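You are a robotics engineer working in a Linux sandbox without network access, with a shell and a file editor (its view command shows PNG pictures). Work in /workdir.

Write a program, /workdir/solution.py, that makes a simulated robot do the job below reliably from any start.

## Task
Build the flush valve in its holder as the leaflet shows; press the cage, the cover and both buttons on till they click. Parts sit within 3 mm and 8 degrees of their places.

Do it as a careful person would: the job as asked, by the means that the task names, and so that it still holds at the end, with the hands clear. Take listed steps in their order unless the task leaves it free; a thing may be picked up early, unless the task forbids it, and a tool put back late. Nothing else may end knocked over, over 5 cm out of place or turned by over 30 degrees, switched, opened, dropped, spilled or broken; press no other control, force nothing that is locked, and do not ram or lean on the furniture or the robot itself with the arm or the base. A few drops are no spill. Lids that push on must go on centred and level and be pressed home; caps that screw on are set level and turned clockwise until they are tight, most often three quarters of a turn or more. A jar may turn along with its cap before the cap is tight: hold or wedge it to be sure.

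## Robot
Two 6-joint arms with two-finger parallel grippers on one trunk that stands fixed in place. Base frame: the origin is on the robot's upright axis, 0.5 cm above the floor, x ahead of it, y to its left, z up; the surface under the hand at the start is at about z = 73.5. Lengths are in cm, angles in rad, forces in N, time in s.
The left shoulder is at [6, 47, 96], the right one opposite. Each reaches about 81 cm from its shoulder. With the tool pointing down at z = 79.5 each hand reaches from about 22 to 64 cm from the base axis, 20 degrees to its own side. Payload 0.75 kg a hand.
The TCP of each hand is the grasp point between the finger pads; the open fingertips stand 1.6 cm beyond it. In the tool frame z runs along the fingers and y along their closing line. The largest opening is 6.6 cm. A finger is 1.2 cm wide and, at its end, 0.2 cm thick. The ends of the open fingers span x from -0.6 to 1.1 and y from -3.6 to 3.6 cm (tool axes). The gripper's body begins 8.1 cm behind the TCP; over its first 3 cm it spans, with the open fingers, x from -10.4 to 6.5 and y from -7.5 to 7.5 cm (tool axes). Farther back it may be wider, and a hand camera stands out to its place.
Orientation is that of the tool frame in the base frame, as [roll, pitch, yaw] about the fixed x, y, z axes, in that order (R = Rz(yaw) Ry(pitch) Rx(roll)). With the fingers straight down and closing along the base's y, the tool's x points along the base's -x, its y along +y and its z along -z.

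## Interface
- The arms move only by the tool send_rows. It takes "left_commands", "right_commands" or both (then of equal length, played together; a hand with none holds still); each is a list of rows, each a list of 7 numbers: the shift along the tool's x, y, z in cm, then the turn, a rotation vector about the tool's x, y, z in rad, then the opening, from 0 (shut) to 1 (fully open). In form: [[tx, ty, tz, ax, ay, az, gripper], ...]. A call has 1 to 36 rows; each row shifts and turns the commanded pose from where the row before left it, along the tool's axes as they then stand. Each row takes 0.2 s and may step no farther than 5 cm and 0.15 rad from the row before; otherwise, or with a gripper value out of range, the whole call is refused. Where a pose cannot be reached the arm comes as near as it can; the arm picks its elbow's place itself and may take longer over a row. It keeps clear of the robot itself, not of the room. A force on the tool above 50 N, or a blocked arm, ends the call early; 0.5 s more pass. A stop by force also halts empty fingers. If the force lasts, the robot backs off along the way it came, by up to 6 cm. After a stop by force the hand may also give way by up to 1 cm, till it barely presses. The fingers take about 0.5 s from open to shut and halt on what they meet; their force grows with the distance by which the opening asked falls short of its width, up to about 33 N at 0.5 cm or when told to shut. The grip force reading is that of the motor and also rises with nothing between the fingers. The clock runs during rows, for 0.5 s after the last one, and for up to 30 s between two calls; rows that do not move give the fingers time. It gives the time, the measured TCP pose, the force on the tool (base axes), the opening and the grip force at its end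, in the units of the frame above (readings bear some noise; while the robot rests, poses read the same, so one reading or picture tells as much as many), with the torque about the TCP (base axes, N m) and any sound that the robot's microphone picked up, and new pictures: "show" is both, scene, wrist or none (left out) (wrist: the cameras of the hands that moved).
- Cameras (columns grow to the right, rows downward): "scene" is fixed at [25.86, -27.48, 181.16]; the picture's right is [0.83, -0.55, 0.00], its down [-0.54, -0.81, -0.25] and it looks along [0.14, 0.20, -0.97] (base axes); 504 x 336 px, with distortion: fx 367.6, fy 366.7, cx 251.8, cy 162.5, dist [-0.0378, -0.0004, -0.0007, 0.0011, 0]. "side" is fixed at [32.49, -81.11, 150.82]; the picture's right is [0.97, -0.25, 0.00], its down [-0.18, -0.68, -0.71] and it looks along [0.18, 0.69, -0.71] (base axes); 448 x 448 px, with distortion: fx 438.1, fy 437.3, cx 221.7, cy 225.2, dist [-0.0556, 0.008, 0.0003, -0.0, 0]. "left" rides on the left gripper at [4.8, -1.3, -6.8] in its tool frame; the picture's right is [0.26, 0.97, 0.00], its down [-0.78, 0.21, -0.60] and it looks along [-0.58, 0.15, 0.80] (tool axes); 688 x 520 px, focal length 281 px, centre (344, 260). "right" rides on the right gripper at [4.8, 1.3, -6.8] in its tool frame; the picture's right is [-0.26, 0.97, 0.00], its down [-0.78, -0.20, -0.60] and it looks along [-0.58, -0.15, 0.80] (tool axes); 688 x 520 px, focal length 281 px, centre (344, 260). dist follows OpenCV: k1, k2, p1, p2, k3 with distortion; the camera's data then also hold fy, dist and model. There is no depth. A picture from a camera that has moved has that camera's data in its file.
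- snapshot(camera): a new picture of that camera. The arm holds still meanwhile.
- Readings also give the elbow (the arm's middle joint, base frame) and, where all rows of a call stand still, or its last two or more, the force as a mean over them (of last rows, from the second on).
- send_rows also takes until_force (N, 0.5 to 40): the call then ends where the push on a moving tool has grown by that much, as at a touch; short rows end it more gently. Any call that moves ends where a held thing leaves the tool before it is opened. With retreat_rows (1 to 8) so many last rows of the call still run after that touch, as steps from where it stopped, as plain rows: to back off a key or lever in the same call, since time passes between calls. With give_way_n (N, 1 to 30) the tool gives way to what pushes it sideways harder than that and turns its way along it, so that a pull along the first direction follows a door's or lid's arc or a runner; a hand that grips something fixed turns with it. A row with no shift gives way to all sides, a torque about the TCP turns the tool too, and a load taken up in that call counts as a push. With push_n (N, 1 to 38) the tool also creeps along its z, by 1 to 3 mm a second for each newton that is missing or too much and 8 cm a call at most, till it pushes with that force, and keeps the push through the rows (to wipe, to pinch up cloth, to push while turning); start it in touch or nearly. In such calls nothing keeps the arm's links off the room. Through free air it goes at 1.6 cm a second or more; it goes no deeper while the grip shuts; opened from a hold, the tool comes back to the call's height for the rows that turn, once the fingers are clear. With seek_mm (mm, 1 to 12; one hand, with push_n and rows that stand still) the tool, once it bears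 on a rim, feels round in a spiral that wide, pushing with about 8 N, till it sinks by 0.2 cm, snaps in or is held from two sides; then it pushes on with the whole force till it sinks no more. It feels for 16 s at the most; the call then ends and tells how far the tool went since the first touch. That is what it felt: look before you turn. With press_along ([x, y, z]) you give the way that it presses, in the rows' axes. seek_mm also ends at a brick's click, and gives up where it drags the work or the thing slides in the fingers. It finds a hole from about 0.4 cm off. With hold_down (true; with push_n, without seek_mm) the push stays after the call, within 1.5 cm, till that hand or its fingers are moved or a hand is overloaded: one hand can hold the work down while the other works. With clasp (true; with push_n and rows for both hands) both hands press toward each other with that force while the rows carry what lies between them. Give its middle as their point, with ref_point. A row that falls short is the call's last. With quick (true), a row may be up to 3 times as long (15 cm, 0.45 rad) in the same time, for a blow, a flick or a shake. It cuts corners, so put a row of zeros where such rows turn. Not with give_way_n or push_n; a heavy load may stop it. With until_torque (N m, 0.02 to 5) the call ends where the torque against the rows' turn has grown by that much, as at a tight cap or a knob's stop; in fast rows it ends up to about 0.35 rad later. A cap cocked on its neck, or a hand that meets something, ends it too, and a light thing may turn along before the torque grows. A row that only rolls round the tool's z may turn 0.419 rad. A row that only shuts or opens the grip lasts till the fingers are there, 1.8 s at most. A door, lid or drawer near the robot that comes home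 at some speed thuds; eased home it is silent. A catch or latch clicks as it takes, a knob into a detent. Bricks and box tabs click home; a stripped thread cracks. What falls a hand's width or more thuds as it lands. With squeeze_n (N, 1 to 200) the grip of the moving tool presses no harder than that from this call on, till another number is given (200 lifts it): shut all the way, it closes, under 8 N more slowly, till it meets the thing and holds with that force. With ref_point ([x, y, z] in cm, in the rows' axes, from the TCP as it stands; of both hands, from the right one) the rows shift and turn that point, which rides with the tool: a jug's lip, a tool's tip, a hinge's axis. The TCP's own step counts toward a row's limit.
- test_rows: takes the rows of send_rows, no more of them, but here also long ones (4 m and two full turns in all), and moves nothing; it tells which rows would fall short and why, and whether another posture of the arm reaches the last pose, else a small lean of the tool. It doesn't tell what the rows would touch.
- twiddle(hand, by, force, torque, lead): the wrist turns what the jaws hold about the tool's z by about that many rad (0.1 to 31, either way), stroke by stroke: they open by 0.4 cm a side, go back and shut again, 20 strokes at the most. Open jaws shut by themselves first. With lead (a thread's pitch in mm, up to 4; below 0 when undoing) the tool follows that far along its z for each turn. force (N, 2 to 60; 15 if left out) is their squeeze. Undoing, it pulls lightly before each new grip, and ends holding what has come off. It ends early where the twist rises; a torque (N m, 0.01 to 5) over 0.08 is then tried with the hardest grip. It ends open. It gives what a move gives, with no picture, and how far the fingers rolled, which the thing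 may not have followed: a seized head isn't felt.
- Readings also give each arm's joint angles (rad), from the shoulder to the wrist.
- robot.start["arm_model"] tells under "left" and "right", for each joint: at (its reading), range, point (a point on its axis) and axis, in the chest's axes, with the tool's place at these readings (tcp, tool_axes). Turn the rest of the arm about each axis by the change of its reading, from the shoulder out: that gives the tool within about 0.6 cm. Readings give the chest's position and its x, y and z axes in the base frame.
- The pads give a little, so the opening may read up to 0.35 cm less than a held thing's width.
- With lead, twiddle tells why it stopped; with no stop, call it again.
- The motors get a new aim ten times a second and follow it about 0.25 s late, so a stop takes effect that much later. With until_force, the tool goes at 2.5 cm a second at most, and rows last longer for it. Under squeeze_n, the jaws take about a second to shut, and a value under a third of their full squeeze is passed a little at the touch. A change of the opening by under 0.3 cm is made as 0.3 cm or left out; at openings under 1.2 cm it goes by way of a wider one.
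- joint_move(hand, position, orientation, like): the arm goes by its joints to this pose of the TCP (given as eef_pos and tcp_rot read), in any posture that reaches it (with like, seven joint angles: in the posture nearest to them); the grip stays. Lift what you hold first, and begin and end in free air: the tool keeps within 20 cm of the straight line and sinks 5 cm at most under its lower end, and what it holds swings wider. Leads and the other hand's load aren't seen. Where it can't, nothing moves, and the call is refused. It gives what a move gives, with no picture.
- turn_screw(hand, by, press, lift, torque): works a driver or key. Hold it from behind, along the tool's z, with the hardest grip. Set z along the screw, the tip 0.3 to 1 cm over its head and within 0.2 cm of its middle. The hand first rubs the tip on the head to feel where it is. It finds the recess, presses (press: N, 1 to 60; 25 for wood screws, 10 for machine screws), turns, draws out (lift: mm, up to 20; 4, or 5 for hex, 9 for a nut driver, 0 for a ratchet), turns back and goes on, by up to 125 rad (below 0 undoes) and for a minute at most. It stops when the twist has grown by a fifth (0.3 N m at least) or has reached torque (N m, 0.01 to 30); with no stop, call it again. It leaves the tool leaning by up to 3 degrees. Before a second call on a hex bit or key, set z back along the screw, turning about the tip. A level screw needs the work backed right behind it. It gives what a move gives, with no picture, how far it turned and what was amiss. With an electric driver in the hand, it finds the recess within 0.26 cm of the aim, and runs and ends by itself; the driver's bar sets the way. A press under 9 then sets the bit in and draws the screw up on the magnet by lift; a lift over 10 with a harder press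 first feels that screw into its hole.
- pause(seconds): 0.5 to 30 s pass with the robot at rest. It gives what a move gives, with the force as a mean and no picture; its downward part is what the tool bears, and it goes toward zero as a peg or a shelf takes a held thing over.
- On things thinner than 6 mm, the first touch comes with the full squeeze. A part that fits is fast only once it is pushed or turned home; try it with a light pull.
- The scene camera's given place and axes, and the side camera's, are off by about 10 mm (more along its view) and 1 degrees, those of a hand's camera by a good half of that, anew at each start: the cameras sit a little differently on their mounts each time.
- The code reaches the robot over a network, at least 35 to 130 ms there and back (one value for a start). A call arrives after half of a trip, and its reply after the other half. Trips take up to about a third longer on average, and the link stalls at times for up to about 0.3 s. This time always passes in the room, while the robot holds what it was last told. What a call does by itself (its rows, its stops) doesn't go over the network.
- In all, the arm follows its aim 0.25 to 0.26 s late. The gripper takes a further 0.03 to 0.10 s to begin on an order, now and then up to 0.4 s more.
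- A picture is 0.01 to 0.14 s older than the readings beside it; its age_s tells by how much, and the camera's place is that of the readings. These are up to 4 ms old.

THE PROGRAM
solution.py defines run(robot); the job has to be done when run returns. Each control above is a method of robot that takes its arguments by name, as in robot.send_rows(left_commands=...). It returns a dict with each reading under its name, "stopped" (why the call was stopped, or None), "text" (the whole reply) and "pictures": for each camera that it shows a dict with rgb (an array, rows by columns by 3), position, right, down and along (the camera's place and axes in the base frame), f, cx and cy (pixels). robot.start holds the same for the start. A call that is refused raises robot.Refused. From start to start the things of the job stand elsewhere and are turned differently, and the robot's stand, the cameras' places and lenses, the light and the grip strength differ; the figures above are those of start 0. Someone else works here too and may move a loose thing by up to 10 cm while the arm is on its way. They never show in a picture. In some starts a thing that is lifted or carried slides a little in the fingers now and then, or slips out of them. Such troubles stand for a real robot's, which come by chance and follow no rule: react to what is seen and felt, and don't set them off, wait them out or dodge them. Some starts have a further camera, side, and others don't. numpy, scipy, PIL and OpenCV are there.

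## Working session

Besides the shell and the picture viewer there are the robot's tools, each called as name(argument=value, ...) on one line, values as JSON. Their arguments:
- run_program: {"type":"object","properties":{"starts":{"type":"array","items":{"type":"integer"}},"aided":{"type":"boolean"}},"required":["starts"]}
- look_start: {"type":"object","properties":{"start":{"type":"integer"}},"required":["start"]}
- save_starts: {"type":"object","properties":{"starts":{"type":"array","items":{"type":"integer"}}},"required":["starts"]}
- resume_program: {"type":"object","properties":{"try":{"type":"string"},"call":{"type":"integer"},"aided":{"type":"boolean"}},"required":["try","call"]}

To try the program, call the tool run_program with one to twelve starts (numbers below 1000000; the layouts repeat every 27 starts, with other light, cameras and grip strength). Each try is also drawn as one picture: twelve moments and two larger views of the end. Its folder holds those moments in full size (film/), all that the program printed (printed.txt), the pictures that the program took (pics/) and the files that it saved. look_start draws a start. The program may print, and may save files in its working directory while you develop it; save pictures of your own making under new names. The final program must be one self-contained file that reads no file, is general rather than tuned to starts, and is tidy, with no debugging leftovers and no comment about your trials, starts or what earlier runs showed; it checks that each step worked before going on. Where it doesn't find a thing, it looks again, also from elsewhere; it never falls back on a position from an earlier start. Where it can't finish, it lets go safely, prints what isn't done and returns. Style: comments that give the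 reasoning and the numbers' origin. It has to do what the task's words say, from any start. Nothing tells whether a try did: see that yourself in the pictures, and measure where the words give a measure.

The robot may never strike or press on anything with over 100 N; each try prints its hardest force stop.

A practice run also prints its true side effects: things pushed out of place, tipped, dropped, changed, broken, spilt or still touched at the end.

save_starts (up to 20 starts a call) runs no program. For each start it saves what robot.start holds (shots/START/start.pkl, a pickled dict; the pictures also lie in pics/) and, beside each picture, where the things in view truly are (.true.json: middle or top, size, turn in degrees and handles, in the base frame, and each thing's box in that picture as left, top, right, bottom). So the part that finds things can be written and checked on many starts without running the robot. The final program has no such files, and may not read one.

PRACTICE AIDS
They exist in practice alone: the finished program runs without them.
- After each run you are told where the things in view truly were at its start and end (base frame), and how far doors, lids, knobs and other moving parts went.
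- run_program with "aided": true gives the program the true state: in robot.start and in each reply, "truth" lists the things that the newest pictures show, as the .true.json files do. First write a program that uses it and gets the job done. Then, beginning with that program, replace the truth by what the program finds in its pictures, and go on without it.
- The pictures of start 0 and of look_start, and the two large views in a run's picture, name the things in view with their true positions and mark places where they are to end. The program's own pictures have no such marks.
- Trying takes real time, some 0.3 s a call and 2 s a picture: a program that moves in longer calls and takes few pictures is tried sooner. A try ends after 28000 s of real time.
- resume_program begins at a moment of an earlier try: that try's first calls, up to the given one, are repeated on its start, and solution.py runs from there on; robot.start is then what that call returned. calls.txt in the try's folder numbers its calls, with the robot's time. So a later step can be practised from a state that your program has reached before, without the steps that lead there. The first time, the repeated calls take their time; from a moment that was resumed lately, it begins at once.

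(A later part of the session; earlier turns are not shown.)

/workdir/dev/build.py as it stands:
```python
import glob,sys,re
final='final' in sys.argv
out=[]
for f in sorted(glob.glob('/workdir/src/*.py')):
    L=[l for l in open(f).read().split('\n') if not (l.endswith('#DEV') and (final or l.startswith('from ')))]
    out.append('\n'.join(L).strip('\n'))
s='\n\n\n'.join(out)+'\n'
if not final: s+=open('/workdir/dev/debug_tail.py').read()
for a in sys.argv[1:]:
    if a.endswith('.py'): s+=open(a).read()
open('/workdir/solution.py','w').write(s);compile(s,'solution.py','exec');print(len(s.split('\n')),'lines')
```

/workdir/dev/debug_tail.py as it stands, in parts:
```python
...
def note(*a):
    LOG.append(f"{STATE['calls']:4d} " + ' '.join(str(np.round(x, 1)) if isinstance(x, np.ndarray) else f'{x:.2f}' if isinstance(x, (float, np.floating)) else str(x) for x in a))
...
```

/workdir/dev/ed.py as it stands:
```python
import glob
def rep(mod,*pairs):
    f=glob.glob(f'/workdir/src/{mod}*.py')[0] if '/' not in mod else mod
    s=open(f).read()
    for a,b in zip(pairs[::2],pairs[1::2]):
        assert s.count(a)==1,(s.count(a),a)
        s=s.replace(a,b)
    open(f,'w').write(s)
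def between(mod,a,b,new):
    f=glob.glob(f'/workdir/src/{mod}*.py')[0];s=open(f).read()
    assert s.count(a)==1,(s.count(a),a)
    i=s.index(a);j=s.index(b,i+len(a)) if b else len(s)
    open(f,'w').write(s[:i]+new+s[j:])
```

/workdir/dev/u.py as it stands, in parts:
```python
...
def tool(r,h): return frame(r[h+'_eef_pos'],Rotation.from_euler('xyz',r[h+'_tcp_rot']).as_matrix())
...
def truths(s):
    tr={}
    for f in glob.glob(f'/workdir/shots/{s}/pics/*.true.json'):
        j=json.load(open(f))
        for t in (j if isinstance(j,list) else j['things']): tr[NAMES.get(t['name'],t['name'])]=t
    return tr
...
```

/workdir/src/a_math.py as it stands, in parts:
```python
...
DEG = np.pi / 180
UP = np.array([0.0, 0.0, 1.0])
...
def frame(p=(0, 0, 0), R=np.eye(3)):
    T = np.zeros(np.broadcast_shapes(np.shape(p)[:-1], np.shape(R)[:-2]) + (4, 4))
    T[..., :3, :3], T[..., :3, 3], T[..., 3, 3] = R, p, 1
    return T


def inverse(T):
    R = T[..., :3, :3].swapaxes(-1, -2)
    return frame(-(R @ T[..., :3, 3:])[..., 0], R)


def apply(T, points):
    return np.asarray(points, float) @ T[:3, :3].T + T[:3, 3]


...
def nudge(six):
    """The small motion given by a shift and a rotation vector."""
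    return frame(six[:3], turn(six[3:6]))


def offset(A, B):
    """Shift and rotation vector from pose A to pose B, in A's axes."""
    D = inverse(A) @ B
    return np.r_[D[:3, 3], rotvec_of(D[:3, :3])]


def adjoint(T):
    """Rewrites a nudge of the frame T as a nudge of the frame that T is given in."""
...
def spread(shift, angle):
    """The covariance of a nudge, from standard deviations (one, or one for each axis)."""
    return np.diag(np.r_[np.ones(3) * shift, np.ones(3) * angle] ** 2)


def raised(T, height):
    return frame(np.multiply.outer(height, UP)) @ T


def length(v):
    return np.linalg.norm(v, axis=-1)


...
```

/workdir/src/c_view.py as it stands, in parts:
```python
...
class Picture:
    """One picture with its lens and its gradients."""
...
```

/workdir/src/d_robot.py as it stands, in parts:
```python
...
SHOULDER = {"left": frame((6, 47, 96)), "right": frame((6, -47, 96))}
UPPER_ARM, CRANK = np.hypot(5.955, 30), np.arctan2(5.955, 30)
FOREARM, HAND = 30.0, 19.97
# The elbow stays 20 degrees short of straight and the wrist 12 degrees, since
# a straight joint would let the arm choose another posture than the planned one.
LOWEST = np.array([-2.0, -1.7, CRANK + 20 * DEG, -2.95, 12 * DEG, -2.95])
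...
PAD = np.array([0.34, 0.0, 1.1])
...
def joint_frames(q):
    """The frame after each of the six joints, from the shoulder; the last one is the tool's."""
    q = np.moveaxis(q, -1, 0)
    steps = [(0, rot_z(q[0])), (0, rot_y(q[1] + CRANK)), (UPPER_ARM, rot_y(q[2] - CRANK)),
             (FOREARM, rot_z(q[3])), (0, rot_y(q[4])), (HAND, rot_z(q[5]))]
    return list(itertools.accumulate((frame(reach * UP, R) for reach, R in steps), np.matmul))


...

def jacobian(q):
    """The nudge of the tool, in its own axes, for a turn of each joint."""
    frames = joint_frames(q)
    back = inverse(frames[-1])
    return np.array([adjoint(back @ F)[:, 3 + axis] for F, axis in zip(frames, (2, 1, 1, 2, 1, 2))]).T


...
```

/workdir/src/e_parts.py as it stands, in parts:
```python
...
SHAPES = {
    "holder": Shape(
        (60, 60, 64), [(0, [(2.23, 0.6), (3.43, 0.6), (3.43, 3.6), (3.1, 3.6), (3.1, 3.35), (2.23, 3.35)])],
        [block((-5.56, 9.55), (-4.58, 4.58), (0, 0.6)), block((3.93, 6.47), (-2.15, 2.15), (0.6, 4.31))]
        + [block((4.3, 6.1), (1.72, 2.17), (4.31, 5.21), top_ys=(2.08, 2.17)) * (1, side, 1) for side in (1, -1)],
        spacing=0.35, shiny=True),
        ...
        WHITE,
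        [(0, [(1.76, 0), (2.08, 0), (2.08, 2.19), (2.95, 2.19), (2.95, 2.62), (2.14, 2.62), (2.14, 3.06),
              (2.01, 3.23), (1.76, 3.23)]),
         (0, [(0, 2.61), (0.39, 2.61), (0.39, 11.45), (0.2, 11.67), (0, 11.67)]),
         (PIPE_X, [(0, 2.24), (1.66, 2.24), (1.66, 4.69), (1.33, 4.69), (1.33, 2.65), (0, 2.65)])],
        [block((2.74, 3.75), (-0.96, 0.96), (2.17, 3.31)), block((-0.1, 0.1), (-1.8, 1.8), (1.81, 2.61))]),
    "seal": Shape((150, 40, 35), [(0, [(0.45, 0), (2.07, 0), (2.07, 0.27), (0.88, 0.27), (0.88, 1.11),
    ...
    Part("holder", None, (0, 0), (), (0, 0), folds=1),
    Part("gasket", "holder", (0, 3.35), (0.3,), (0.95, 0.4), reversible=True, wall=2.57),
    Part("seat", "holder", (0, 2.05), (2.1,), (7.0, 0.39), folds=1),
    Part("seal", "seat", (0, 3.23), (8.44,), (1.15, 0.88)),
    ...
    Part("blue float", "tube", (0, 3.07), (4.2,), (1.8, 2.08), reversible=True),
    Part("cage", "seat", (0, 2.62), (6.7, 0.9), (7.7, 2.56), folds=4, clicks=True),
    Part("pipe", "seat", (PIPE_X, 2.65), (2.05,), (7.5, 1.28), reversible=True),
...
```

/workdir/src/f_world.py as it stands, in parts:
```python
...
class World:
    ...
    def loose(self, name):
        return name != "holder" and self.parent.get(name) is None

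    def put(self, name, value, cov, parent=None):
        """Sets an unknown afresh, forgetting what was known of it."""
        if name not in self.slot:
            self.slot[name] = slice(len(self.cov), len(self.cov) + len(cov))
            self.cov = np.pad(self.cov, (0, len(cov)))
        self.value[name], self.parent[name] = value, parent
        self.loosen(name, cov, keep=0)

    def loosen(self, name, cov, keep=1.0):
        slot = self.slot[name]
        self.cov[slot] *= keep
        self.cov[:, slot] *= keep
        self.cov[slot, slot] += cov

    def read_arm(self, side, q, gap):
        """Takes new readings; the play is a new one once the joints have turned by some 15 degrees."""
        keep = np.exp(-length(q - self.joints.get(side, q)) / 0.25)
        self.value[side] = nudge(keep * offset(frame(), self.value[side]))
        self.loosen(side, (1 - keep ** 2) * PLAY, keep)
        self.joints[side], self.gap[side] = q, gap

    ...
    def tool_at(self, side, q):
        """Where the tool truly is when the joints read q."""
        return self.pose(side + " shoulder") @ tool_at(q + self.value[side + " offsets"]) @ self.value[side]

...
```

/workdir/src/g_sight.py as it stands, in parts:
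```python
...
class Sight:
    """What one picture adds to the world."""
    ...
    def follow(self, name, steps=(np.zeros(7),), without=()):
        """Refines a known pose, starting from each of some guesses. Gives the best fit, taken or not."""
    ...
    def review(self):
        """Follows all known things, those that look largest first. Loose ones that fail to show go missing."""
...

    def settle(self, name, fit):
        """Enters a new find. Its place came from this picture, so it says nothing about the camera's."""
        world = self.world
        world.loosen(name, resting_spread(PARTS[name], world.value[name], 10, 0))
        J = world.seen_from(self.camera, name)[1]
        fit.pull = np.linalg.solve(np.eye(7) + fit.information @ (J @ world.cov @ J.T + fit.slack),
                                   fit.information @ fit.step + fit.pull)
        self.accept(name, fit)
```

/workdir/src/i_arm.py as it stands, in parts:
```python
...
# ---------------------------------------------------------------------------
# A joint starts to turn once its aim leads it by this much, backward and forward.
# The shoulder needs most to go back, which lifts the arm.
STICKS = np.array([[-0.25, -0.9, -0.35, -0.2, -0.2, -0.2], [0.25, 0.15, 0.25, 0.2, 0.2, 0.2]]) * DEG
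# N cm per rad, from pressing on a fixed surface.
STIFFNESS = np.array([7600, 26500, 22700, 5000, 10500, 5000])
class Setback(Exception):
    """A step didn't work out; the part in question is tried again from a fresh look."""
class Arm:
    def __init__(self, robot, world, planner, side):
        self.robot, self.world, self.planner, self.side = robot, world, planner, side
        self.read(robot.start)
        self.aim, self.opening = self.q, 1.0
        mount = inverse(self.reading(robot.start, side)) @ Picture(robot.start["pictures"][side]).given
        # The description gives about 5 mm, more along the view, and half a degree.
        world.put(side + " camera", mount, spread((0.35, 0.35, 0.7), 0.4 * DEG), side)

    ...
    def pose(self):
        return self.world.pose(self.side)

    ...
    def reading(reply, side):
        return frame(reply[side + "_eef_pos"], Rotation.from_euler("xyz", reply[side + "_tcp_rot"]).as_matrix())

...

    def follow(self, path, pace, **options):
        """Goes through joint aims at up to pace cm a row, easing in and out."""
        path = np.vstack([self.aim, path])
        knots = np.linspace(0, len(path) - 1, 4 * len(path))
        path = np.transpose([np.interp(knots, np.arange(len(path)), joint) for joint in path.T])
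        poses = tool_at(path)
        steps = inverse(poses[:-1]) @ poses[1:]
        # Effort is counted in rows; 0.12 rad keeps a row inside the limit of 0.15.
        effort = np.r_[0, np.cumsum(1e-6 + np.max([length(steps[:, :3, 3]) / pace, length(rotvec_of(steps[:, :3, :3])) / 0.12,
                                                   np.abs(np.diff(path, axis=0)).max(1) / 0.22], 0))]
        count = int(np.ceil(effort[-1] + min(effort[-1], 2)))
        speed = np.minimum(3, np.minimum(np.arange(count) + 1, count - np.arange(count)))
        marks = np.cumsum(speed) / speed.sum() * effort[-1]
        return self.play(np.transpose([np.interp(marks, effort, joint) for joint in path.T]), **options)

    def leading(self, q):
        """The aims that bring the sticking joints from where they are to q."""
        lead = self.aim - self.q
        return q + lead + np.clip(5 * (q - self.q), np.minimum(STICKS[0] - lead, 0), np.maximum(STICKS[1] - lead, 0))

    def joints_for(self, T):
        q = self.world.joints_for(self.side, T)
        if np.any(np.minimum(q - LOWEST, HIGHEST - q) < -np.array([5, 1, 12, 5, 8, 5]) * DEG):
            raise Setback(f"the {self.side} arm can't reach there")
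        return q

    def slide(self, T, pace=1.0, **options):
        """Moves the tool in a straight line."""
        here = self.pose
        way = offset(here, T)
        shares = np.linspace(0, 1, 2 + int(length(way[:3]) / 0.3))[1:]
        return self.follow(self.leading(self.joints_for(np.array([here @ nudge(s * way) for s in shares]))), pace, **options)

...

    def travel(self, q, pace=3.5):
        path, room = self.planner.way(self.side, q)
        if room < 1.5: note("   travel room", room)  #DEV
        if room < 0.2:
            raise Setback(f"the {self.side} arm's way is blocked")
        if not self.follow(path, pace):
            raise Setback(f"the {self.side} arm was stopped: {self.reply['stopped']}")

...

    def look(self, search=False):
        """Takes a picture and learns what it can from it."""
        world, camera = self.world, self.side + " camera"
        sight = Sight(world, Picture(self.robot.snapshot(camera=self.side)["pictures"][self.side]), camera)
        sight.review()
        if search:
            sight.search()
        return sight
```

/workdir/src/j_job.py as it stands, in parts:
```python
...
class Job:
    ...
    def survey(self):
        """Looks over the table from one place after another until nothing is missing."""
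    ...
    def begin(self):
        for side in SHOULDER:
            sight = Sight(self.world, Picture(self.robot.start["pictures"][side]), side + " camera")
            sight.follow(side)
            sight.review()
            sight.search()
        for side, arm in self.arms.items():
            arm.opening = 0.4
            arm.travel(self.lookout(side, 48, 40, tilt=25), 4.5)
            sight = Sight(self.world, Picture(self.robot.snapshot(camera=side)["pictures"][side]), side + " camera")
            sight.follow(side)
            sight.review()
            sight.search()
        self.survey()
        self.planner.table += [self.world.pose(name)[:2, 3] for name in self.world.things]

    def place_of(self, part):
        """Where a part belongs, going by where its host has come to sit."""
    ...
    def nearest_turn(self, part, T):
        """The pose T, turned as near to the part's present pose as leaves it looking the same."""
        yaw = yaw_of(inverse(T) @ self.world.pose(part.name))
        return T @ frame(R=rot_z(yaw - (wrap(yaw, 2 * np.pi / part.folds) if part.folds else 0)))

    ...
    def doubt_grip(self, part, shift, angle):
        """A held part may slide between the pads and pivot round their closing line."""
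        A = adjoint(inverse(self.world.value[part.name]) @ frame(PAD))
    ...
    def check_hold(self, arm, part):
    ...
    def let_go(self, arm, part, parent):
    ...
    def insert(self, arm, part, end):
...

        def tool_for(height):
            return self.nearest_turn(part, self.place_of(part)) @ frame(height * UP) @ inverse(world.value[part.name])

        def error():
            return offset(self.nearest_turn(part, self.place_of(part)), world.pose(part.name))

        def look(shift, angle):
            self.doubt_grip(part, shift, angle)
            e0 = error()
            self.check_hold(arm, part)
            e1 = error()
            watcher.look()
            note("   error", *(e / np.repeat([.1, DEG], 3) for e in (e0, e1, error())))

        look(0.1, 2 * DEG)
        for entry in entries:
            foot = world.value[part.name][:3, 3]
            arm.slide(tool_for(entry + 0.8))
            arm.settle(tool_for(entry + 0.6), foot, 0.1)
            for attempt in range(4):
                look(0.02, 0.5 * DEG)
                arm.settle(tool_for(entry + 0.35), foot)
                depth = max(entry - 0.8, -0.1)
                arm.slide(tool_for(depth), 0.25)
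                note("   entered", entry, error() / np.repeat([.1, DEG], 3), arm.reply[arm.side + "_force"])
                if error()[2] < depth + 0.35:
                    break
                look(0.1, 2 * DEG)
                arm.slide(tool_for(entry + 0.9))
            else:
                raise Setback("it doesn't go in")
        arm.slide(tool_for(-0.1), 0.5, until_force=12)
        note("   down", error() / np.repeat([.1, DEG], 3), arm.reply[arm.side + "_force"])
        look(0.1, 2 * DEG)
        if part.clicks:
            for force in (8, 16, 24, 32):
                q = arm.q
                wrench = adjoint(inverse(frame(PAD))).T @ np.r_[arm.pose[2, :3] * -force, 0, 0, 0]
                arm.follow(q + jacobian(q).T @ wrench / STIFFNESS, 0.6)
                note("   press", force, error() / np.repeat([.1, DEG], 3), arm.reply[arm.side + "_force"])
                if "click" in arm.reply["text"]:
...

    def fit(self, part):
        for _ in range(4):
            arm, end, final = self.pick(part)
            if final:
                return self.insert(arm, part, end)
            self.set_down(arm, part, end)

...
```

```bash
cd /workdir && cat dev/servo.py; cat > /tmp/t2.py <<'E'
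from u import *
from scipy.optimize import least_squares
S,C=pickle.load(open(sys.argv[1]+'/log.pkl','rb'))
r0=pickle.load(open('shots/10/start.pkl','rb'))
for h in SHOULDER:
    Tm=inverse(SHOULDER[h])@tool(r0,h);A=Tm;q0=joints_for(Tm);D=[]
    for n,k,kw,r in C:
        if k!='send_rows' or h+'_commands' not in kw: continue
        As=[A]
        for row in kw[h+'_commands']: A=A@nudge(np.array(row[:6]));As.append(A)
        q=joints_for(inverse(SHOULDER[h])@tool(r,h))
        if r['stopped']: print('stop',n);A=tool_at(q)
        d=joints_for(A)-joints_for(As[max(0,len(As)-4)])
        if abs(r[h+'_force'][2])<3.5: D.append((A,q,d,q-q0,n))
        q0=q
    A,Q,Dd,Dq,N=map(np.array,zip(*D))
    mov=(np.abs(Dd)>.3*DEG)&(np.sign(Dd)==np.sign(Dq))&(np.abs(Dq)>.2*DEG)
    g=np.array([jacobian(q)[:3].T@tool_at(q)[2,:3] for q in Q])/50
    for useD in (0,1):
        def res(x): return (((joints_for(nudge(x[:6]*useD)@A)-Q)/DEG-x[6:12]*np.sign(Dd)-x[12:18]*g-x[18:24]*np.abs(g)*np.sign(Dd))*mov)
        x=least_squares(lambda x:np.r_[res(x).ravel(),.01*x],np.zeros(24),loss='soft_l1',f_scale=.2).x
        print(h,'D',x[:3],x[3:6]/DEG,'band',x[6:12],'sag',x[12:18],'loadband',x[18:],'res',np.sqrt((res(x)**2).sum(0)/mov.sum(0)),mov.sum(0))
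    print('start lead',(joints_for(nudge(x[:6])@Tm)-joints_for(Tm))/DEG, (SHOULDER[h]@nudge(x[:6])@Tm)[:3].ravel())
E
dev/py /tmp/t2.py runs/008_start10
```

```text
from u import *
def moves(run):
    d=sorted(glob.glob(f'/workdir/runs/*{run}*'))[-1]
    S,C=pickle.load(open(d+'/log.pkl','rb'))
    q=dict(S[0]['before']['joints']);cmd={h:tool_at(q[h]) for h in q};out=[]
    for n,k,kw,r in C:
        if k!='send_rows': continue
        h='left' if 'left_commands' in kw else 'right';rows=kw[h+'_commands'];c0=cmd[h]
        for row in rows: cmd[h]=cmd[h]@nudge(np.array(row))
        q1={s:joints_for(inverse(SHOULDER[s])@tool(r,s)) for s in q}
        out.append(dict(n=n,h=h,rows=len(rows),a0=joints_for(c0),a1=joints_for(cmd[h]),q0=q[h],q1=q1[h],F=np.array(r[h+'_force']),kw=kw,r=r))
        q=q1
        if r['stopped']: cmd[h]=tool_at(q[h])
    return out
if __name__=='__main__':
    M=moves(sys.argv[1])
    for m in M:
        if any(a<=m['n']<=b for a,b in eval(sys.argv[2])): print(m['n'],m['h'][0],m['rows'],'daim',((m['a1']-m['a0'])/DEG),'dq',((m['q1']-m['q0'])/DEG),'lead',((m['a1']-m['q1'])/DEG))
    ims=[]
    for j in range(6):
        im=np.full((330,500,3),255,np.uint8);cv2.line(im,(250,0),(250,330),(200,200,200))
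        for y in np.arange(-1.5,1.6,.5): cv2.line(im,(0,int(165-y*100)),(500,int(165-y*100)),(200,200,200) if y else (0,0,0))
        for m in M:
            dq=(m['q1']-m['q0'])[j]/DEG;lead=(m['a1']-m['q1'])[j]/DEG
            cv2.circle(im,(int(250+35*np.arcsinh(dq/.03)),int(165-100*lead)),2,(200,0,0) if m['h']=='left' else (0,0,220),-1)
        ims.append(im)
    mont(ims,3)
left D [0. 0. 0.] [0. 0. 0.] band [0.25 0.13 0.2  0.1  0.07 0.31] sag [-0.    0.45 -0.56  3.52  3.6   0.  ] loadband [0.   0.56 0.42 0.65 0.36 0.  ] res [0.4  0.4  0.44 0.53 0.31 0.58] [25 55 53 60 65 52]
left D [ 0.31 -0.17 -0.05] [-1.12 -0.89 -0.11] band [ 0.26 -0.14  0.08  0.12  0.01  0.3 ] sag [ 0.    1.18  1.19  2.33  0.88 -0.  ] loadband [0.   0.86 0.72 0.32 0.69 0.  ] res [0.16 0.27 0.3  0.26 0.24 0.3 ] [25 55 53 60 65 52]
start lead [ 0.05 -0.76 -0.92  0.02  0.24  0.16] [ -1.     0.01  -0.    33.48   0.01   1.    -0.    11.48   0.    -0.    -1.   101.26]
right D [0. 0. 0.] [0. 0. 0.] band [ 0.2  -0.96 -0.97 -0.84  0.51  0.27] sag [ 0.    0.57  0.05 -0.59  1.97 -0.  ] loadband [ 0.    1.55  1.84  5.91 -3.64  0.  ] res [0.3  0.31 0.43 0.54 0.38 0.52] [23 37 31 39 42 32]
right D [ 0.15  0.3  -0.15] [ 1.11 -1.03 -0.09] band [ 0.34 -0.17  0.15  0.22  0.13  0.29] sag [ 0.    1.15  1.07  1.04  1.22 -0.  ] loadband [-0.    0.85  0.54 -0.5  -0.08  0.  ] res [0.13 0.15 0.2  0.29 0.17 0.3 ] [23 37 31 39 42 32]
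start lead [ 0.08 -0.81 -0.73 -0.13  0.03  0.17] [ -1.    -0.     0.    33.03  -0.     1.    -0.   -12.57  -0.    -0.    -1.   105.49]
```

```bash
cd /workdir && dev/py dev/servo.py 008 "[(105,110),(122,128),(151,154),(240,246),(264,270),(277,284),(316,321)]" | sed 's/  */ /g'
```

```text
105 l 10 daim [ 1.05 5.73 -2.65 1.56 -2.51 -1.04] dq [ 0.41 4.11 -2.08 1.35 -2.51 -0.85] lead [ 0.53 -0.25 0.36 1.4 -0.82 -0.85]
106 l 1 daim [ 0.28 -1.05 0.72 -0.69 0.42 0.25] dq [ 0.33 0.05 -0.04 -0.28 -0.01 -0.12] lead [ 0.48 -1.34 1.11 0.99 -0.39 -0.48]
107 l 1 daim [-0.31 -0.44 0.27 -0. 0.04 -0. ] dq [-0. -0.05 0.06 -0.17 0.24 0.01] lead [ 0.17 -1.74 1.31 1.17 -0.6 -0.5 ]
108 l 1 daim [-0.29 -0.4 0. -0. -0.04 -0. ] dq [-0.02 -0.31 0.32 -0.02 -0.28 0.15] lead [-0.1 -1.83 1. 1.18 -0.36 -0.65]
109 l 1 daim [-0.18 -0.06 0. -0. 0.23 -0. ] dq [-0.18 -0.13 0.14 0.1 -0.02 -0.14] lead [-0.1 -1.76 0.85 1.08 -0.11 -0.51]
110 l 1 daim [ 0.5 0.25 0. -0. 0.34 -0. ] dq [-0.01 0.02 0.02 0.05 0.74 -0.06] lead [ 0.4 -1.53 0.83 1.03 -0.51 -0.45]
122 l 5 daim [ 0.36 0.83 2.39 -0.77 -3.04 0.28] dq [-0.02 0.99 1.2 -0.47 -2.41 0.18] lead [ 0.27 -0.3 1.49 -0.3 -0.97 0.22]
123 l 1 daim [ 0.08 -0.96 0.55 -0.13 -0.38 0.12] dq [ 0.09 -0.11 0.31 -0.62 -0.18 0.34] lead [ 0.26 -1.16 1.72 0.19 -1.17 0. ]
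124 l 1 daim [-0.1 -0.26 0. 0.51 -0. -0.42] dq [-0.02 0.07 0.67 0.58 -0.47 -0.23] lead [ 0.18 -1.48 1.06 0.12 -0.7 -0.19]
127 l 15 daim [-0.15 2.18 1.48 0.09 -2.12 -0.02] dq [-0. 0.39 1.23 -0.12 -2.19 -0.05] lead [ 0.03 0.31 1.31 0.33 -0.63 -0.16]
128 l 19 daim [ -0.35 6.17 5.21 0.12 -10.92 0.1 ] dq [ -0.14 5.69 5.12 0.18 -11.06 0.22] lead [-0.17 0.79 1.4 0.27 -0.5 -0.27]
151 l 5 daim [-0.32 0.78 2.73 0.38 -3.29 0.05] dq [-0.03 0.98 1.57 0.08 -2.54 0.4 ] lead [-0.51 -0.3 1.76 0.59 -1.39 -0.36]
152 l 1 daim [-0.25 -1. 0.33 0.15 -0.09 -0.19] dq [-0.4 -0.06 0.43 0.62 -0.29 -0.26] lead [-0.36 -1.25 1.65 0.12 -1.18 -0.29]
153 l 1 daim [ 0.75 -0.35 0.01 -0.69 -0. 0.39] dq [ 0.18 0.04 0.43 -0.7 -0.36 -0.07] lead [ 0.21 -1.64 1.23 0.13 -0.83 0.18]
154 l 1 daim [-0.28 -0.4 0.01 0.41 -0. 0.15] dq [ 0.07 0.04 -0.07 0.15 0.35 0.35] lead [-0.14 -2.07 1.3 0.39 -1.18 -0.02]
240 r 6 daim [ 1.79 6.22 -2.89 1.21 -4.23 -1.21] dq [ 1.1 6.06 -2.65 1.12 -4.31 -0.62] lead [ 0.32 -0.03 -0.05 -0.41 -0.51 -0.19]
241 r 1 daim [ 0.2 0.33 0.56 -0.56 -0.18 -0.07] dq [ 0.28 0.31 -0.13 -0.31 -0.45 -0.05] lead [ 0.24 -0.01 0.63 -0.66 -0.24 -0.21]
242 r 1 daim [-0.45 -0.98 0.39 -0. 0.59 -0.01] dq [ 0.04 0.16 0.06 -0.32 0.75 -0.07] lead [-0.25 -1.15 0.96 -0.34 -0.41 -0.15]
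243 r 1 daim [-0.11 -0.33 0.01 0.37 -0.61 0.36] dq [ 0.03 0.02 -0.07 0.11 -0.41 0.2 ] lead [-0.39 -1.49 1.04 -0.07 -0.6 0.01]
244 r 1 daim [-0.14 -0.35 0.01 -0.18 -0.01 -0.35] dq [-0.02 0.02 -0.02 -0.04 0.04 -0.09] lead [-0.51 -1.86 1.07 -0.2 -0.65 -0.25]
245 r 1 daim [-0.11 -0.31 0. -0. -0. -0.05] dq [-0.11 -0.41 0.29 0.35 -0.32 -0.2 ] lead [-0.51 -1.76 0.78 -0.55 -0.33 -0.09]
246 r 1 daim [ 0. 0.19 0.01 -0.2 0.36 0.44] dq [ 0.04 -0.01 0.04 -0.33 0.09 0.15] lead [-0.55 -1.56 0.75 -0.42 -0.07 0.21]
264 r 5 daim [ 0.36 1.66 1.46 -3.68 -0.18 4.67] dq [ 0.21 1.7 1.28 -2.84 -0.05 3.76] lead [ 0.3 0.18 0.79 -0.95 -0.27 0.98]
265 r 1 daim [ 0.03 0.16 0.09 -0.61 -0.07 0.81] dq [ 0.06 0.19 0.15 -1.28 -0.02 1.55] lead [ 0.27 0.15 0.73 -0.28 -0.31 0.24]
268 r 1 daim [-0.58 0.17 0.26 -0.62 -0.31 0.51] dq [ 0. 0.06 0.45 -1.13 -0.57 0.82] lead [-0.31 0.26 0.53 0.22 -0.06 -0.07]
269 r 1 daim [-0.1 0.12 -0.67 0.53 0.53 -0.46] dq [-0.09 0.14 0.07 0.28 0.51 -0.05] lead [-0.32 0.24 -0.21 0.47 -0.04 -0.48]
270 r 1 daim [-0.01 -0.1 -0.33 0.26 -0.39 -0.2 ] dq [ 0.03 0.15 -0.29 0.82 -0.12 -0.77] lead [-0.37 -0. -0.25 -0.09 -0.32 0.09]
277 r 7 daim [ 0.04 4.92 1.02 -8.8 0.72 10.92] dq [ 0.02 5.18 0.57 -8.22 0.82 10.28] lead [ 0.32 0.01 1.06 -0.92 -0.13 1.42]
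278 r 1 daim [ 0.02 -0.03 -0.02 -0.36 -0.32 0.12] dq [-0.01 -0.01 0.14 -0.18 -0.24 0.42] lead [ 0.35 -0.01 0.91 -1.1 -0.21 1.12]
281 r 1 daim [ 0.04 0.5 -0.01 -0.56 0.53 0.73] dq [ 0.06 0.29 0.07 -0.93 0.05 0.79] lead [ 0.34 0.2 0.83 -0.73 0.28 1.06]
282 r 1 daim [-0.07 0.06 0. -0. 0.09 0.02] dq [-0.02 0.01 0.21 -0.5 -0.09 0.41] lead [ 0.29 0.25 0.61 -0.23 0.46 0.67]
283 r 7 daim [ 0.01 1.43 -0. -1.89 0.51 2.64] dq [ 0.12 1.47 0. -1.67 0.97 2.31] lead [ 0.17 0.2 0.61 -0.45 0. 0.99]
284 r 2 daim [-0.53 0.24 -0.05 -0.62 -0.57 0.85] dq [-0.06 0.07 0.02 -0.56 -0.15 0.47] lead [-0.3 0.38 0.54 -0.51 -0.42 1.37]
316 r 5 daim [ 0.33 1.24 2.19 0.95 -2.73 -1.4 ] dq [ 0.26 1.54 0.48 0.52 -1.99 -0.83] lead [ 0.35 0.1 1.09 0.37 -0.72 -0.43]
317 r 1 daim [ 0.06 -1.21 0.59 0.25 -0.48 -0.37] dq [-0. 0.2 0.54 0.47 -0.34 -0.41] lead [ 0.41 -1.31 1.15 0.15 -0.85 -0.38]
320 r 1 daim [ 0. -0.33 0.47 0.21 -0.49 -0.53] dq [ 0. -0.2 1.01 0.16 -1.02 -0.51] lead [ 0.42 -1.43 0.61 0.2 -0.32 -0.4 ]
321 r 13 daim [ 0.01 2.08 1.09 0.42 -1.47 -0.88] dq [ 0.08 0.14 0.81 0.37 -1.25 -0.8 ] lead [ 0.35 0.51 0.89 0.25 -0.54 -0.48]
```

```bash
cd /workdir && cat > /tmp/t3.py <<'E'
from u import *
D={}
for s in sorted(map(int,os.listdir('shots'))):
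    tr=truths(s)
    if 'pipe' not in tr: continue
    k=(tr['pipe']['size'][2]+tr['seat']['size'][2]+tr['cage']['size'][2])/(12.08+11.67+9.06)
    print(s,round(k,3),end='; ')
    for n,t in tr.items(): D.setdefault(n,[]).append(np.array(t['size'])/k)
print()
for n,v in D.items(): print(n,np.mean(v,0),np.std(v,0),np.ptp(SHAPES[n].points,axis=0) if n in SHAPES else '')
E
dev/py /tmp/t3.py; grep " gap " runs/008_start10/log.txt
```

```text
0 1.024; 1 0.988; 2 0.978; 3 0.969; 4 1.003; 5 0.997; 6 0.966; 7 1.012; 8 0.945; 9 0.984; 10 1.036; 11 0.978; 12 0.939; 13 0.969; 
gasket [5.81 5.81 1.  ] [0.03 0.03 0.03] [5.94 5.94 0.8 ]
seat [ 9.71  5.81 11.66] [0.03 0.03 0.02] [ 9.76  5.9  11.67]
seal [4.   4.   1.28] [0.03 0.03 0.03] [4.14 4.14 1.21]
tube [3.81 3.81 7.32] [0.03 0.03 0.03] [3.96 3.96 7.26]
green float [4.   4.   1.97] [0.03 0.03 0.03] [4.16 4.16 1.98]
blue float [4.   4.   2.77] [0.03 0.03 0.02] [4.16 4.16 2.74]
pipe [ 2.47  2.47 12.06] [0.03 0.03 0.02] [ 2.56  2.56 12.08]
funnel [4.   4.   2.77] [0.03 0.03 0.02] [4.15 4.15 2.76]
cage [5.13 5.13 9.09] [0.03 0.03 0.02] [5.12 5.12 9.06]
cover [9.47 5.33 2.26] [0.03 0.03 0.03] [9.52 5.3  2.18]
big button [2.36 3.37 1.39] [0.03 0.03 0.03] [2.24 3.26 1.39]
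small button [1.48 3.37 1.39] [0.03 0.03 0.03] [1.4  3.26 1.39]
valve leaflet [41.47 19.   26.19] [0.64 0.31 0.39] 
  24    gap 0.73 expected 0.83 18.70
  63    gap 0.70 expected 0.81 23.30
 115    gap 1.78 expected 1.82 23.30
 144    gap 2.11 expected 2.23 23.10
 185    gap 4.19 expected 4.30 23.60
 213    gap 4.19 expected 4.30 22.90
 257    gap 5.16 expected 5.29 22.60
 309    gap 2.57 expected 2.65 23.20
```

```bash
cd /workdir && cat > /tmp/t4.py <<'E'
from u import *
S,C=pickle.load(open('runs/008_start10/log.pkl','rb'))
print([ (k,v) for k,v in [c for c in C if c[1]=='snapshot'][20][3].items() if k!='truth'])
print([ (k,v) for k,v in C[286][3].items() if k not in('truth','text')])
R=[c for c in C if 'left_eef_pos' in c[3]];out=[]
for a,b in zip(R,R[1:]):
    for h in SHOULDER:
        if h+'_commands' in a[2] and h+'_commands' not in b[2]: out.append(np.r_[len(a[2][h+'_commands']),(np.array(b[3][h+'_eef_pos'])-a[3][h+'_eef_pos'])*10])
print(np.array(out)[:30].T)
E
dev/py /tmp/t4.py; ls runs/008_start10/pics | head -5;  ls runs/008_start10/pics | wc -l; du -sh runs/008_start10; df -h . | tail -1
```

```text
[('stopped', None), ('text', 'taken'), ('taken', '')]
[('stopped', None), ('time_s', 350.0), ('left_eef_pos', [45.44, 17.58, 90.93]), ('left_tcp_rot', [3.115, 0.719, 1.485]), ('left_force', [-4.5, 2.0, 1.1]), ('left_ft_torque', [0.04, 0.06, 0.0]), ('left_finger_gap', 6.59), ('left_gripper_force', 0.1), ('left_joint angles', [0.386, 0.407, 0.0, 1.696, 0.859, 0.962, -1.745]), ('left_elbow', [22.1, 40.5, 121.21]), ('right_eef_pos', [46.91, 0.98, 87.47]), ('right_tcp_rot', [3.081, -1.145, 0.464]), ('right_force', [-1.6, -2.5, 7.0]), ('right_ft_torque', [0.32, -0.22, 0.01]), ('right_finger_gap', 5.16), ('right_gripper_force', 22.8), ('right_joint angles', [1.038, 0.721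, 0.0, 1.532, -1.824, 0.599, -0.997]), ('right_elbow', [18.31, -26.11, 114.6]), ("right joints allow a turn about the tool's z of", [4.014, -1.92]), ('chest position', [-0.01, -0.01, 95.99]), ('chest axes', [[1.0, 0.0, 0.0001], [0.0, 1.0, 0.0], [-0.0001, 0.0, 1.0]]), ('heard', 'snap')]
[[11.  10.   5.   5.   8.   6.   7.  15.   9.  15.   7.  15.   9.  17.   6.  14.  10.  13.   7.  13.   9.  13.   7.  19.   9.  19.   7.  19.  14.   6. ]
 [ 0.1 -0.1 -0.1  0.1 -0.1 -0.6  0.1  0.2  0.  -0.5  0.   0.1  0.4 -0.9  0.3  0.2 -0.1 -0.5 -0.1  0.1  0.  -0.9  0.   0.2 -0.5 -0.1  0.1  0.3 -0.3 -0.1]
 [ 0.2 -0.2 -0.1  0.  -0.1  0.1 -0.1  0.2  0.   0.3  0.1  0.6  0.4  0.5  0.3  0.3  0.1  0.4  0.   0.1  0.1  0.4  0.   0.2 -0.2 -0.1  0.2  0.3  0.5 -0.2]
 [-0.1  0.   0.1  0.  -0.1  0.   0.1 -0.2 -0.1  0.   0.   0.2  0.4  0.1  0.3 -0.5  0.6  0.1  0.   0.   0.2  0.   0.1 -0.1  0.2  0.   0.   0.  -0.5  0. ]]
000_left.json
000_left.png
000_right.json
000_right.png
000_scene.json
224
86M	runs/008_start10
/dev/vda        252G  1.7G   80G   3% /
```

```bash
cd /workdir && cat > /tmp/e1.py <<'E'
from ed import *
rep('d_','''def jacobian(q):''','''def levers(q):
    """The lever that the tool's weight has on each joint, signed like the rise it makes."""
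    frames = joint_frames(q)
    return np.stack([np.cross(F[..., :3, axis], (frames[-1] - F)[..., :3, 3])[..., 2]
                     for F, axis in zip(frames, JOINT_AXES)], -1)


def jacobian(q):''','zip(frames, (2, 1, 1, 2, 1, 2))','zip(frames, JOINT_AXES)',
'FOREARM, HAND = 30.0, 19.97\n','FOREARM, HAND = 30.0, 19.97\nJOINT_AXES = (2, 1, 1, 2, 1, 2)\n')
between('i_','# A joint starts to turn once','# N cm per rad','''# From moving the empty arm to and fro: a joint sags for each cm of its lever, and only
# turns once its aim leads by its friction, which also grows with the lever.
SAG_PER_CM, FRICTION_PER_CM = 0.023 * DEG, 0.013 * DEG
FRICTION = np.array([0.28, 0.05, 0.1, 0.15, 0.08, 0.28]) * DEG
''')
rep('i_','''        self.aim, self.opening = self.q, 1.0
        mount = inverse(self.reading(robot.start, side)) @ Picture(robot.start["pictures"][side]).given
''','''        self.aim, self.opening = self.q + SAG_PER_CM * levers(self.q), 1.0
        # lean: which way each joint bears against its friction (-1 to 1); drift: the lead left unexplained.
        self.lean, self.drift = np.zeros(6), np.zeros(6)
        self.mount = inverse(self.reading(robot.start, side)) @ Picture(robot.start["pictures"][side]).given
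''','" camera", mount,','" camera", self.mount,')
between('i_','    def follow(self, path','        poses = tool_at(path)','''    def drive(self, path, pace, **options):
        """Goes through joint aims at up to pace cm a row, easing in and out."""
        path = np.vstack([self.aim, path])
        knots = np.linspace(0, len(path) - 1, 4 * len(path))
        path = np.transpose([np.interp(knots, np.arange(len(path)), joint) for joint in path.T])
''')
between('i_','    def leading(self, q):','    def joints_for','''    def follow(self, path, pace, push=None, **options):
        """Brings the joints through these angles by aiming ahead of them.

        With push the tool is expected to touch something, and bears down with that many newtons.
        """
        path = np.vstack([self.q, path])
        sag, friction = SAG_PER_CM * levers(path), FRICTION + FRICTION_PER_CM * np.abs(levers(path))
        aims = path + sag + self.drift
        for k in range(1, len(path)):
            self.lean = np.clip(self.lean + 6 * (path[k] - path[k - 1]) / friction[k], -1, 1)
            aims[k] += self.lean * friction[k]
        if push:
            aims -= push * (adjoint(frame(-PAD)) @ jacobian(self.q))[:3].T @ self.pose[2, :3] / STIFFNESS
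        ran = self.drive(aims[1:], pace, **options)
        if ran and push is None:
            lead = self.aim - self.q - sag[-1]
            felt = np.clip((lead - self.drift + 4 * (self.q - path[0])) / friction[-1], -1, 1)
            self.lean = np.where(np.ptp(path, axis=0) < DEG, felt, self.lean)
            self.drift = lead - self.lean * friction[-1]
        return ran

''')
rep('i_','self.follow(self.leading(self.joints_for(np.array([here @ nudge(s * way) for s in shares]))), pace, **options)',
'self.follow(self.joints_for(np.array([here @ nudge(s * way) for s in shares])), pace, **options)')
between('i_','    def settle(self','    def travel','''    def settle(self, T, point=PAD, within=0.07, tries=6):
        """Nudges the arm until a point of the tool frame is where the pose T puts it; height counts less."""
        for k in range(tries):
            miss = apply(T, point) - apply(self.pose, point)
            if length(miss * (1, 1, 0.3)) < within:
                break
            # Going back up a little would only turn the shoulder's great friction round.
            self.slide(raised(T, -np.clip(miss[2], 0, 2 * within)), 3.0)
        note("   settle", k, miss * 10, offset(self.pose, T)[3:] / DEG, "drift", self.drift / DEG)  #DEV

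''')
between('i_','        world, camera = self.world, self.side + " camera"','        sight.review()','''        picture = Picture(self.robot.snapshot(camera=self.side)["pictures"][self.side])
        # The arm creeps on for a moment after a move; the picture's own place is the newest reading.
        tool = inverse(SHOULDER[self.side]) @ picture.given @ inverse(self.mount)
        self.world.read_arm(self.side, joints_for(tool), self.gap)
        sight = Sight(self.world, picture, self.side + " camera")
        if fingers:
            sight.follow(self.side)
''')
rep('i_','def look(self, search=False):','def look(self, search=False, fingers=False):')
between('j_','            sight = Sight(self.world, Picture(self.robot.snapshot','        self.survey()','            arm.look(search=True, fingers=True)\n')
rep('e_','(3.43, 3.6), (3.1, 3.6), (3.1, 3.35), (2.23, 3.35)','(3.43, 3.65), (3.15, 3.65), (3.15, 3.33), (2.23, 3.33)',
'(-5.56, 9.55), (-4.58, 4.58)','(-5.61, 9.58), (-4.62, 4.62)',
'''[(1.76, 0), (2.08, 0), (2.08, 2.19), (2.95, 2.19), (2.95, 2.62), (2.14, 2.62), (2.14, 3.06),
              (2.01, 3.23), (1.76, 3.23)]''','''[(1.79, 0), (2.08, 0), (2.08, 2.19), (2.97, 2.19), (2.97, 2.59), (2.16, 2.59), (2.16, 3.06),
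              (2.01, 3.23), (1.79, 3.23)]''','(1.66, 2.24), (1.66, 4.69), (1.33, 4.69)','(1.68, 2.24), (1.68, 4.67), (1.33, 4.67)','(2.17, 3.31)','(2.17, 3.27)',
'"holder", (0, 3.35), (0.3,)','"holder", (0, 3.45), (0.3,)','"holder", (0, 2.05), (2.1,)','"holder", (0, 2.16), (2.2,)','"seat", (0, 2.62), (6.7','"seat", (0, 2.6), (6.7')
between('j_','        def tool_for(height):','    def fit(self, part)','''        def tool_for(height):
            return self.nearest_turn(part, world.pose("holder") @ aimed) @ frame(height * UP) @ inverse(world.value[part.name])

        def error():
            return offset(self.nearest_turn(part, self.place_of(part)), world.pose(part.name))

        def look(shift, angle):
            self.doubt_grip(part, shift, angle)
            e0 = error()
            self.check_hold(arm, part)
            watcher.look()
            note("   error", *(e / np.repeat([.1, DEG], 3) for e in (e0, error())))

        def sink(height, most, click=False):
            push = 0
            for _ in range(40):
                before = error()[2]
                if before < height + 0.08 and not click or arm.reply.get("heard") == "snap":
                    return True
                step = np.clip(before - height + 0.1, 0.1, 0.4 if push else 2.5)
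                arm.slide(tool_for(before - step), 0.25 + 0.2 * step, push=push)
                note("   sink", push, error() / np.repeat([.1, DEG], 3), arm.reply[arm.side + "_force"], arm.gap)
                if before - error()[2] < 0.3 * step + 0.02:
                    if push >= most:
                        return False
                    push += 4

        def jostle():
            if not world.loose("seat") and part.name != "seat":
                world.loosen("seat", adjoint(frame(2.2 * UP)) @ spread((0.05, 0.05, 0.01), 0.5 * DEG) @ adjoint(frame(2.2 * UP)).T)

        look(0.1, 2 * DEG)
        aimed = inverse(world.pose("holder")) @ self.place_of(part)
        for entry in entries:
            foot = world.value[part.name][:3, 3]
            arm.slide(tool_for(entry + 0.7))
            for attempt in range(4):
                arm.settle(tool_for(entry + 0.6), foot, 0.12)
                look(0.02, 0.5 * DEG)
                aimed = inverse(world.pose("holder")) @ self.place_of(part)
                arm.settle(tool_for(entry + 0.3), foot)
                depth = max(entry - 0.6, 0.15)
                if sink(depth, 4):
                    break
                jostle()
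                look(0.1, 2 * DEG)
                if (length(error()[:2]) < 0.08 or attempt) and sink(depth, 28):
                    break
                arm.slide(tool_for(entry + 0.9))
                jostle()
            else:
                raise Setback("it doesn't go in")
        sink(0, 32, part.clicks)
        arm.slide(arm.pose, push=0)
        jostle()
        look(0.1, 2 * DEG)
        parent = "holder" if part.host == "holder" else "seat"
        self.let_go(arm, part, parent)
        jostle()
        T = self.nearest_turn(part, self.place_of(part))
        world.put(part.name, inverse(world.pose(parent)) @ T, spread((0.06, 0.06, 0.2), (DEG, DEG, 3 * DEG)), parent)
        seen = [part.name in a.look().seen for a in (watcher, arm)]
        note("   placed", seen, error() / np.repeat([.1, DEG], 3))

''')
E
dev/py /tmp/e1.py && python3 dev/build.py && python3 -c "
import pickle;r=pickle.load(open('shots/10/start.pkl','rb'));print({k:v for k,v in r['pictures']['left'].items() if k!='rgb'})"
```

```text
1635 lines
{'position': array([ 28.75,  10.16, 106.95]), 'right': array([-0.249 ,  0.9683,  0.019 ]), 'down': array([0.7871, 0.1909, 0.5865]), 'along': array([ 0.5642,  0.161 , -0.8098]), 'f': 281.2, 'cx': 344.0, 'cy': 260.0, 'age_s': 0.032}
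```

run_program(starts=[10,0,5], aided=true)

```text
start 10: the program ran to its end; ended at 240 s after 182 calls; force stops 0; side effects: none; picture: runs/009_start10/film.png
truly, at the start (base frame, cm): tank gasket middle [53.1, 17.9, 74.8], turned -178.0 degrees; valve seat middle [34.2, 15.4, 80.3], turned -152.0 degrees; valve seal middle [63.0, 36.0, 74.9], turned -24.0 degrees; lift tube middle [49.6, 28.6, 78.1], turned 56.0 degrees; green float middle [36.1, 5.4, 75.3], turned 43.0 degrees; blue float middle [40.4, 26.9, 75.7], turned 168.0 degrees; overflow pipe middle [45.0, -24.7, 80.5], turned -119.0 degrees; overflow funnel middle [58.9, 0.7, 75.7], turned -168.0 degrees; valve cage middle [62.6, -12.7, 76.9], turned 158.0 degrees; top cover middle [53.3, -27.4, 75.4], turned -90.0 degrees; big button middle [47.8, -12.9, 75.0], turned -34.0 degrees; small button middle [53.9, -13.7, 75.0], turned -74.0 degrees
truly, at the end (base frame, cm): tank gasket middle [47.7, 1.8, 78.3], turned 115.0 degrees; valve seat middle [47.9, -0.3, 82.5], turned -88.0 degrees; valve seal middle [47.8, 1.8, 80.5], turned -101.0 degrees; lift tube middle [47.8, 1.7, 84.1], turned -20.0 degrees; green float middle [37.9, 12.2, 75.3], turned 38.0 degrees; blue float middle [40.4, 26.9, 75.7], turned 168.0 degrees; overflow pipe middle [45.0, -24.7, 80.5], turned -119.0 degrees; overflow funnel middle [58.9, 0.7, 75.7], turned -168.0 degrees; valve cage middle [62.6, -12.7, 76.9], turned 158.0 degrees; top cover middle [53.3, -27.4, 75.4], turned -90.0 degrees; big button middle [47.8, -12.9, 75.0], turned -34.0 degrees; small button middle [53.9, -13.7, 75.0], turned -74.0 degrees
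Traceback (most recent call last):
  File "solution.py", line 1628, in run
    _run(Spy(robot))
    ~~~~^^^^^^^^^^^^
  File "solution.py", line 1583, in run
    Job(robot).build()
    ~~~~~~~~~~~~~~~~^^
  File "solution.py", line 1577, in build
    self.fit(part)
    ~~~~~~~~^^^^^^
  File "solution.py", line 1568, in fit
    arm, end, final = self.pick(part)
                      ~~~~~~~~~^^^^^^
  File "solution.py", line 1450, in pick
    raise Setback("the fingers missed it")
<run_path>.Setback: the fingers missed it

 182 sim 239.90 real 343.44 pictures 54

start 0: the program ran to its end; ended at 286 s after 207 calls; force stops 0; side effects: none; picture: runs/009_start0/film.png
truly, at the start (base frame, cm): tank gasket middle [37.9, 27.3, 74.0], turned -77.0 degrees; valve seat middle [33.5, -11.0, 79.5], turned -29.0 degrees; valve seal middle [21.2, 15.6, 74.1], turned -152.0 degrees; lift tube middle [48.9, 18.6, 77.3], turned -138.0 degrees; green float middle [43.7, 4.5, 74.5], turned -172.0 degrees; blue float middle [61.9, 26.2, 74.9], turned -7.0 degrees; overflow pipe middle [66.4, -23.4, 79.7], turned -99.0 degrees; overflow funnel middle [39.2, -47.0, 74.9], turned 74.0 degrees; valve cage middle [49.4, -49.3, 76.1], turned -70.0 degrees; top cover middle [45.5, -27.5, 74.7], turned -150.0 degrees; big button middle [46.3, -39.6, 74.2], turned -172.0 degrees; small button middle [40.7, -20.0, 74.2], turned 1.0 degrees
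truly, at the end (base frame, cm): tank gasket middle [49.3, -7.6, 77.5], turned -12.0 degrees; valve seat middle [49.5, -9.7, 81.7], turned -85.0 degrees; valve seal middle [21.2, 15.6, 74.1], turned -152.0 degrees; lift tube middle [48.9, 18.6, 77.3], turned -138.0 degrees; green float middle [43.7, 4.5, 74.5], turned -172.0 degrees; blue float middle [61.9, 26.2, 74.9], turned -7.0 degrees; overflow pipe middle [66.4, -23.4, 79.7], turned -99.0 degrees; overflow funnel middle [39.2, -47.0, 74.9], turned 74.0 degrees; valve cage middle [49.4, -49.3, 76.1], turned -70.0 degrees; top cover middle [45.5, -27.5, 74.7], turned -150.0 degrees; big button middle [46.3, -39.6, 74.2], turned -172.0 degrees; small button middle [40.7, -20.0, 74.2], turned 1.0 degrees

  File "solution.py", line 1577, in build
    self.fit(part)
    ~~~~~~~~^^^^^^
  File "solution.py", line 1568, in fit
    arm, end, final = self.pick(part)
                      ~~~~~~~~~^^^^^^
  File "solution.py", line 1423, in pick
    self.survey()
    ~~~~~~~~~~~^^
  File "solution.py", line 1388, in survey
    arm.travel(self.lookout(side, waist, reach, tilt=tilt), 4.5)
    ~~~~~~~~~~^^^^^^^^^^^^^^^^^^^^^^^^^^^^^^^^^^^^^^^^^^^^^^^^^^
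  File "solution.py", line 1335, in travel
    raise Setback(f"the {self.side} arm's way is blocked")
<run_path>.Setback: the right arm's way is blocked

 207 sim 285.60 real 276.83 pictures 80

start 5: the program ran to its end; ended at 332 s after 234 calls; force stops 0; side effects: valve full is still touched; picture: runs/009_start5/film.png
truly, at the start (base frame, cm): tank gasket middle [56.8, 21.6, 74.7], turned 14.0 degrees; valve seat middle [32.3, 39.0, 80.1], turned 69.0 degrees; valve seal middle [55.7, 52.3, 74.8], turned 98.0 degrees; lift tube middle [50.4, 30.4, 77.9], turned 2.0 degrees; green float middle [57.5, 6.6, 75.2], turned -32.0 degrees; blue float middle [39.9, 24.8, 75.6], turned -47.0 degrees; overflow pipe middle [66.3, -11.6, 80.2], turned -102.0 degrees; overflow funnel middle [49.7, -32.9, 75.6], turned -31.0 degrees; valve cage middle [48.9, -14.2, 76.8], turned 20.0 degrees; top cover middle [25.1, -0.9, 75.4], turned -21.0 degrees; big button middle [45.8, -3.5, 74.9], turned -134.0 degrees; small button middle [63.7, -3.6, 74.9], turned 124.0 degrees
truly, at the end (base frame, cm): tank gasket middle [47.2, 9.4, 78.1], turned 18.0 degrees; valve seat middle [47.4, 7.4, 82.2], turned -85.0 degrees; valve seal middle [47.3, 9.4, 80.2], turned 12.0 degrees; lift tube middle [47.3, 9.3, 83.7], turned -75.0 degrees; green float middle [47.3, 9.3, 82.2], turned -55.0 degrees; blue float middle [39.6, 25.0, 79.1], turned -47.0 degrees; overflow pipe middle [66.3, -11.6, 80.2], turned -102.0 degrees; overflow funnel middle [49.7, -32.9, 75.6], turned -31.0 degrees; valve cage middle [48.9, -14.2, 76.8], turned 20.0 degrees; top cover middle [25.1, -0.9, 75.4], turned -21.0 degrees; big button middle [45.8, -3.5, 74.9], turned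 -134.0 degrees; small button middle [63.7, -3.6, 74.9], turned 124.0 degrees; valve leaflet middle [76.9, 21.4, 86.8], turned -92.0 degrees
~~~~~~~~~~~~~^^
  File "solution.py", line 1577, in build
    self.fit(part)
    ~~~~~~~~^^^^^^
  File "solution.py", line 1570, in fit
    return self.insert(arm, part, end)
           ~~~~~~~~~~~^^^^^^^^^^^^^^^^
  File "solution.py", line 1499, in insert
    watcher.move_to(post, 4.5)
    ~~~~~~~~~~~~~~~^^^^^^^^^^^
  File "solution.py", line 1340, in move_to
    self.travel(self.joints_for(T), pace)
    ~~~~~~~~~~~^^^^^^^^^^^^^^^^^^^^^^^^^^
  File "solution.py", line 1335, in travel
    raise Setback(f"the {self.side} arm's way is blocked")
<run_path>.Setback: the right arm's way is blocked

 234 sim 331.40 real 481.40 pictures 67
```

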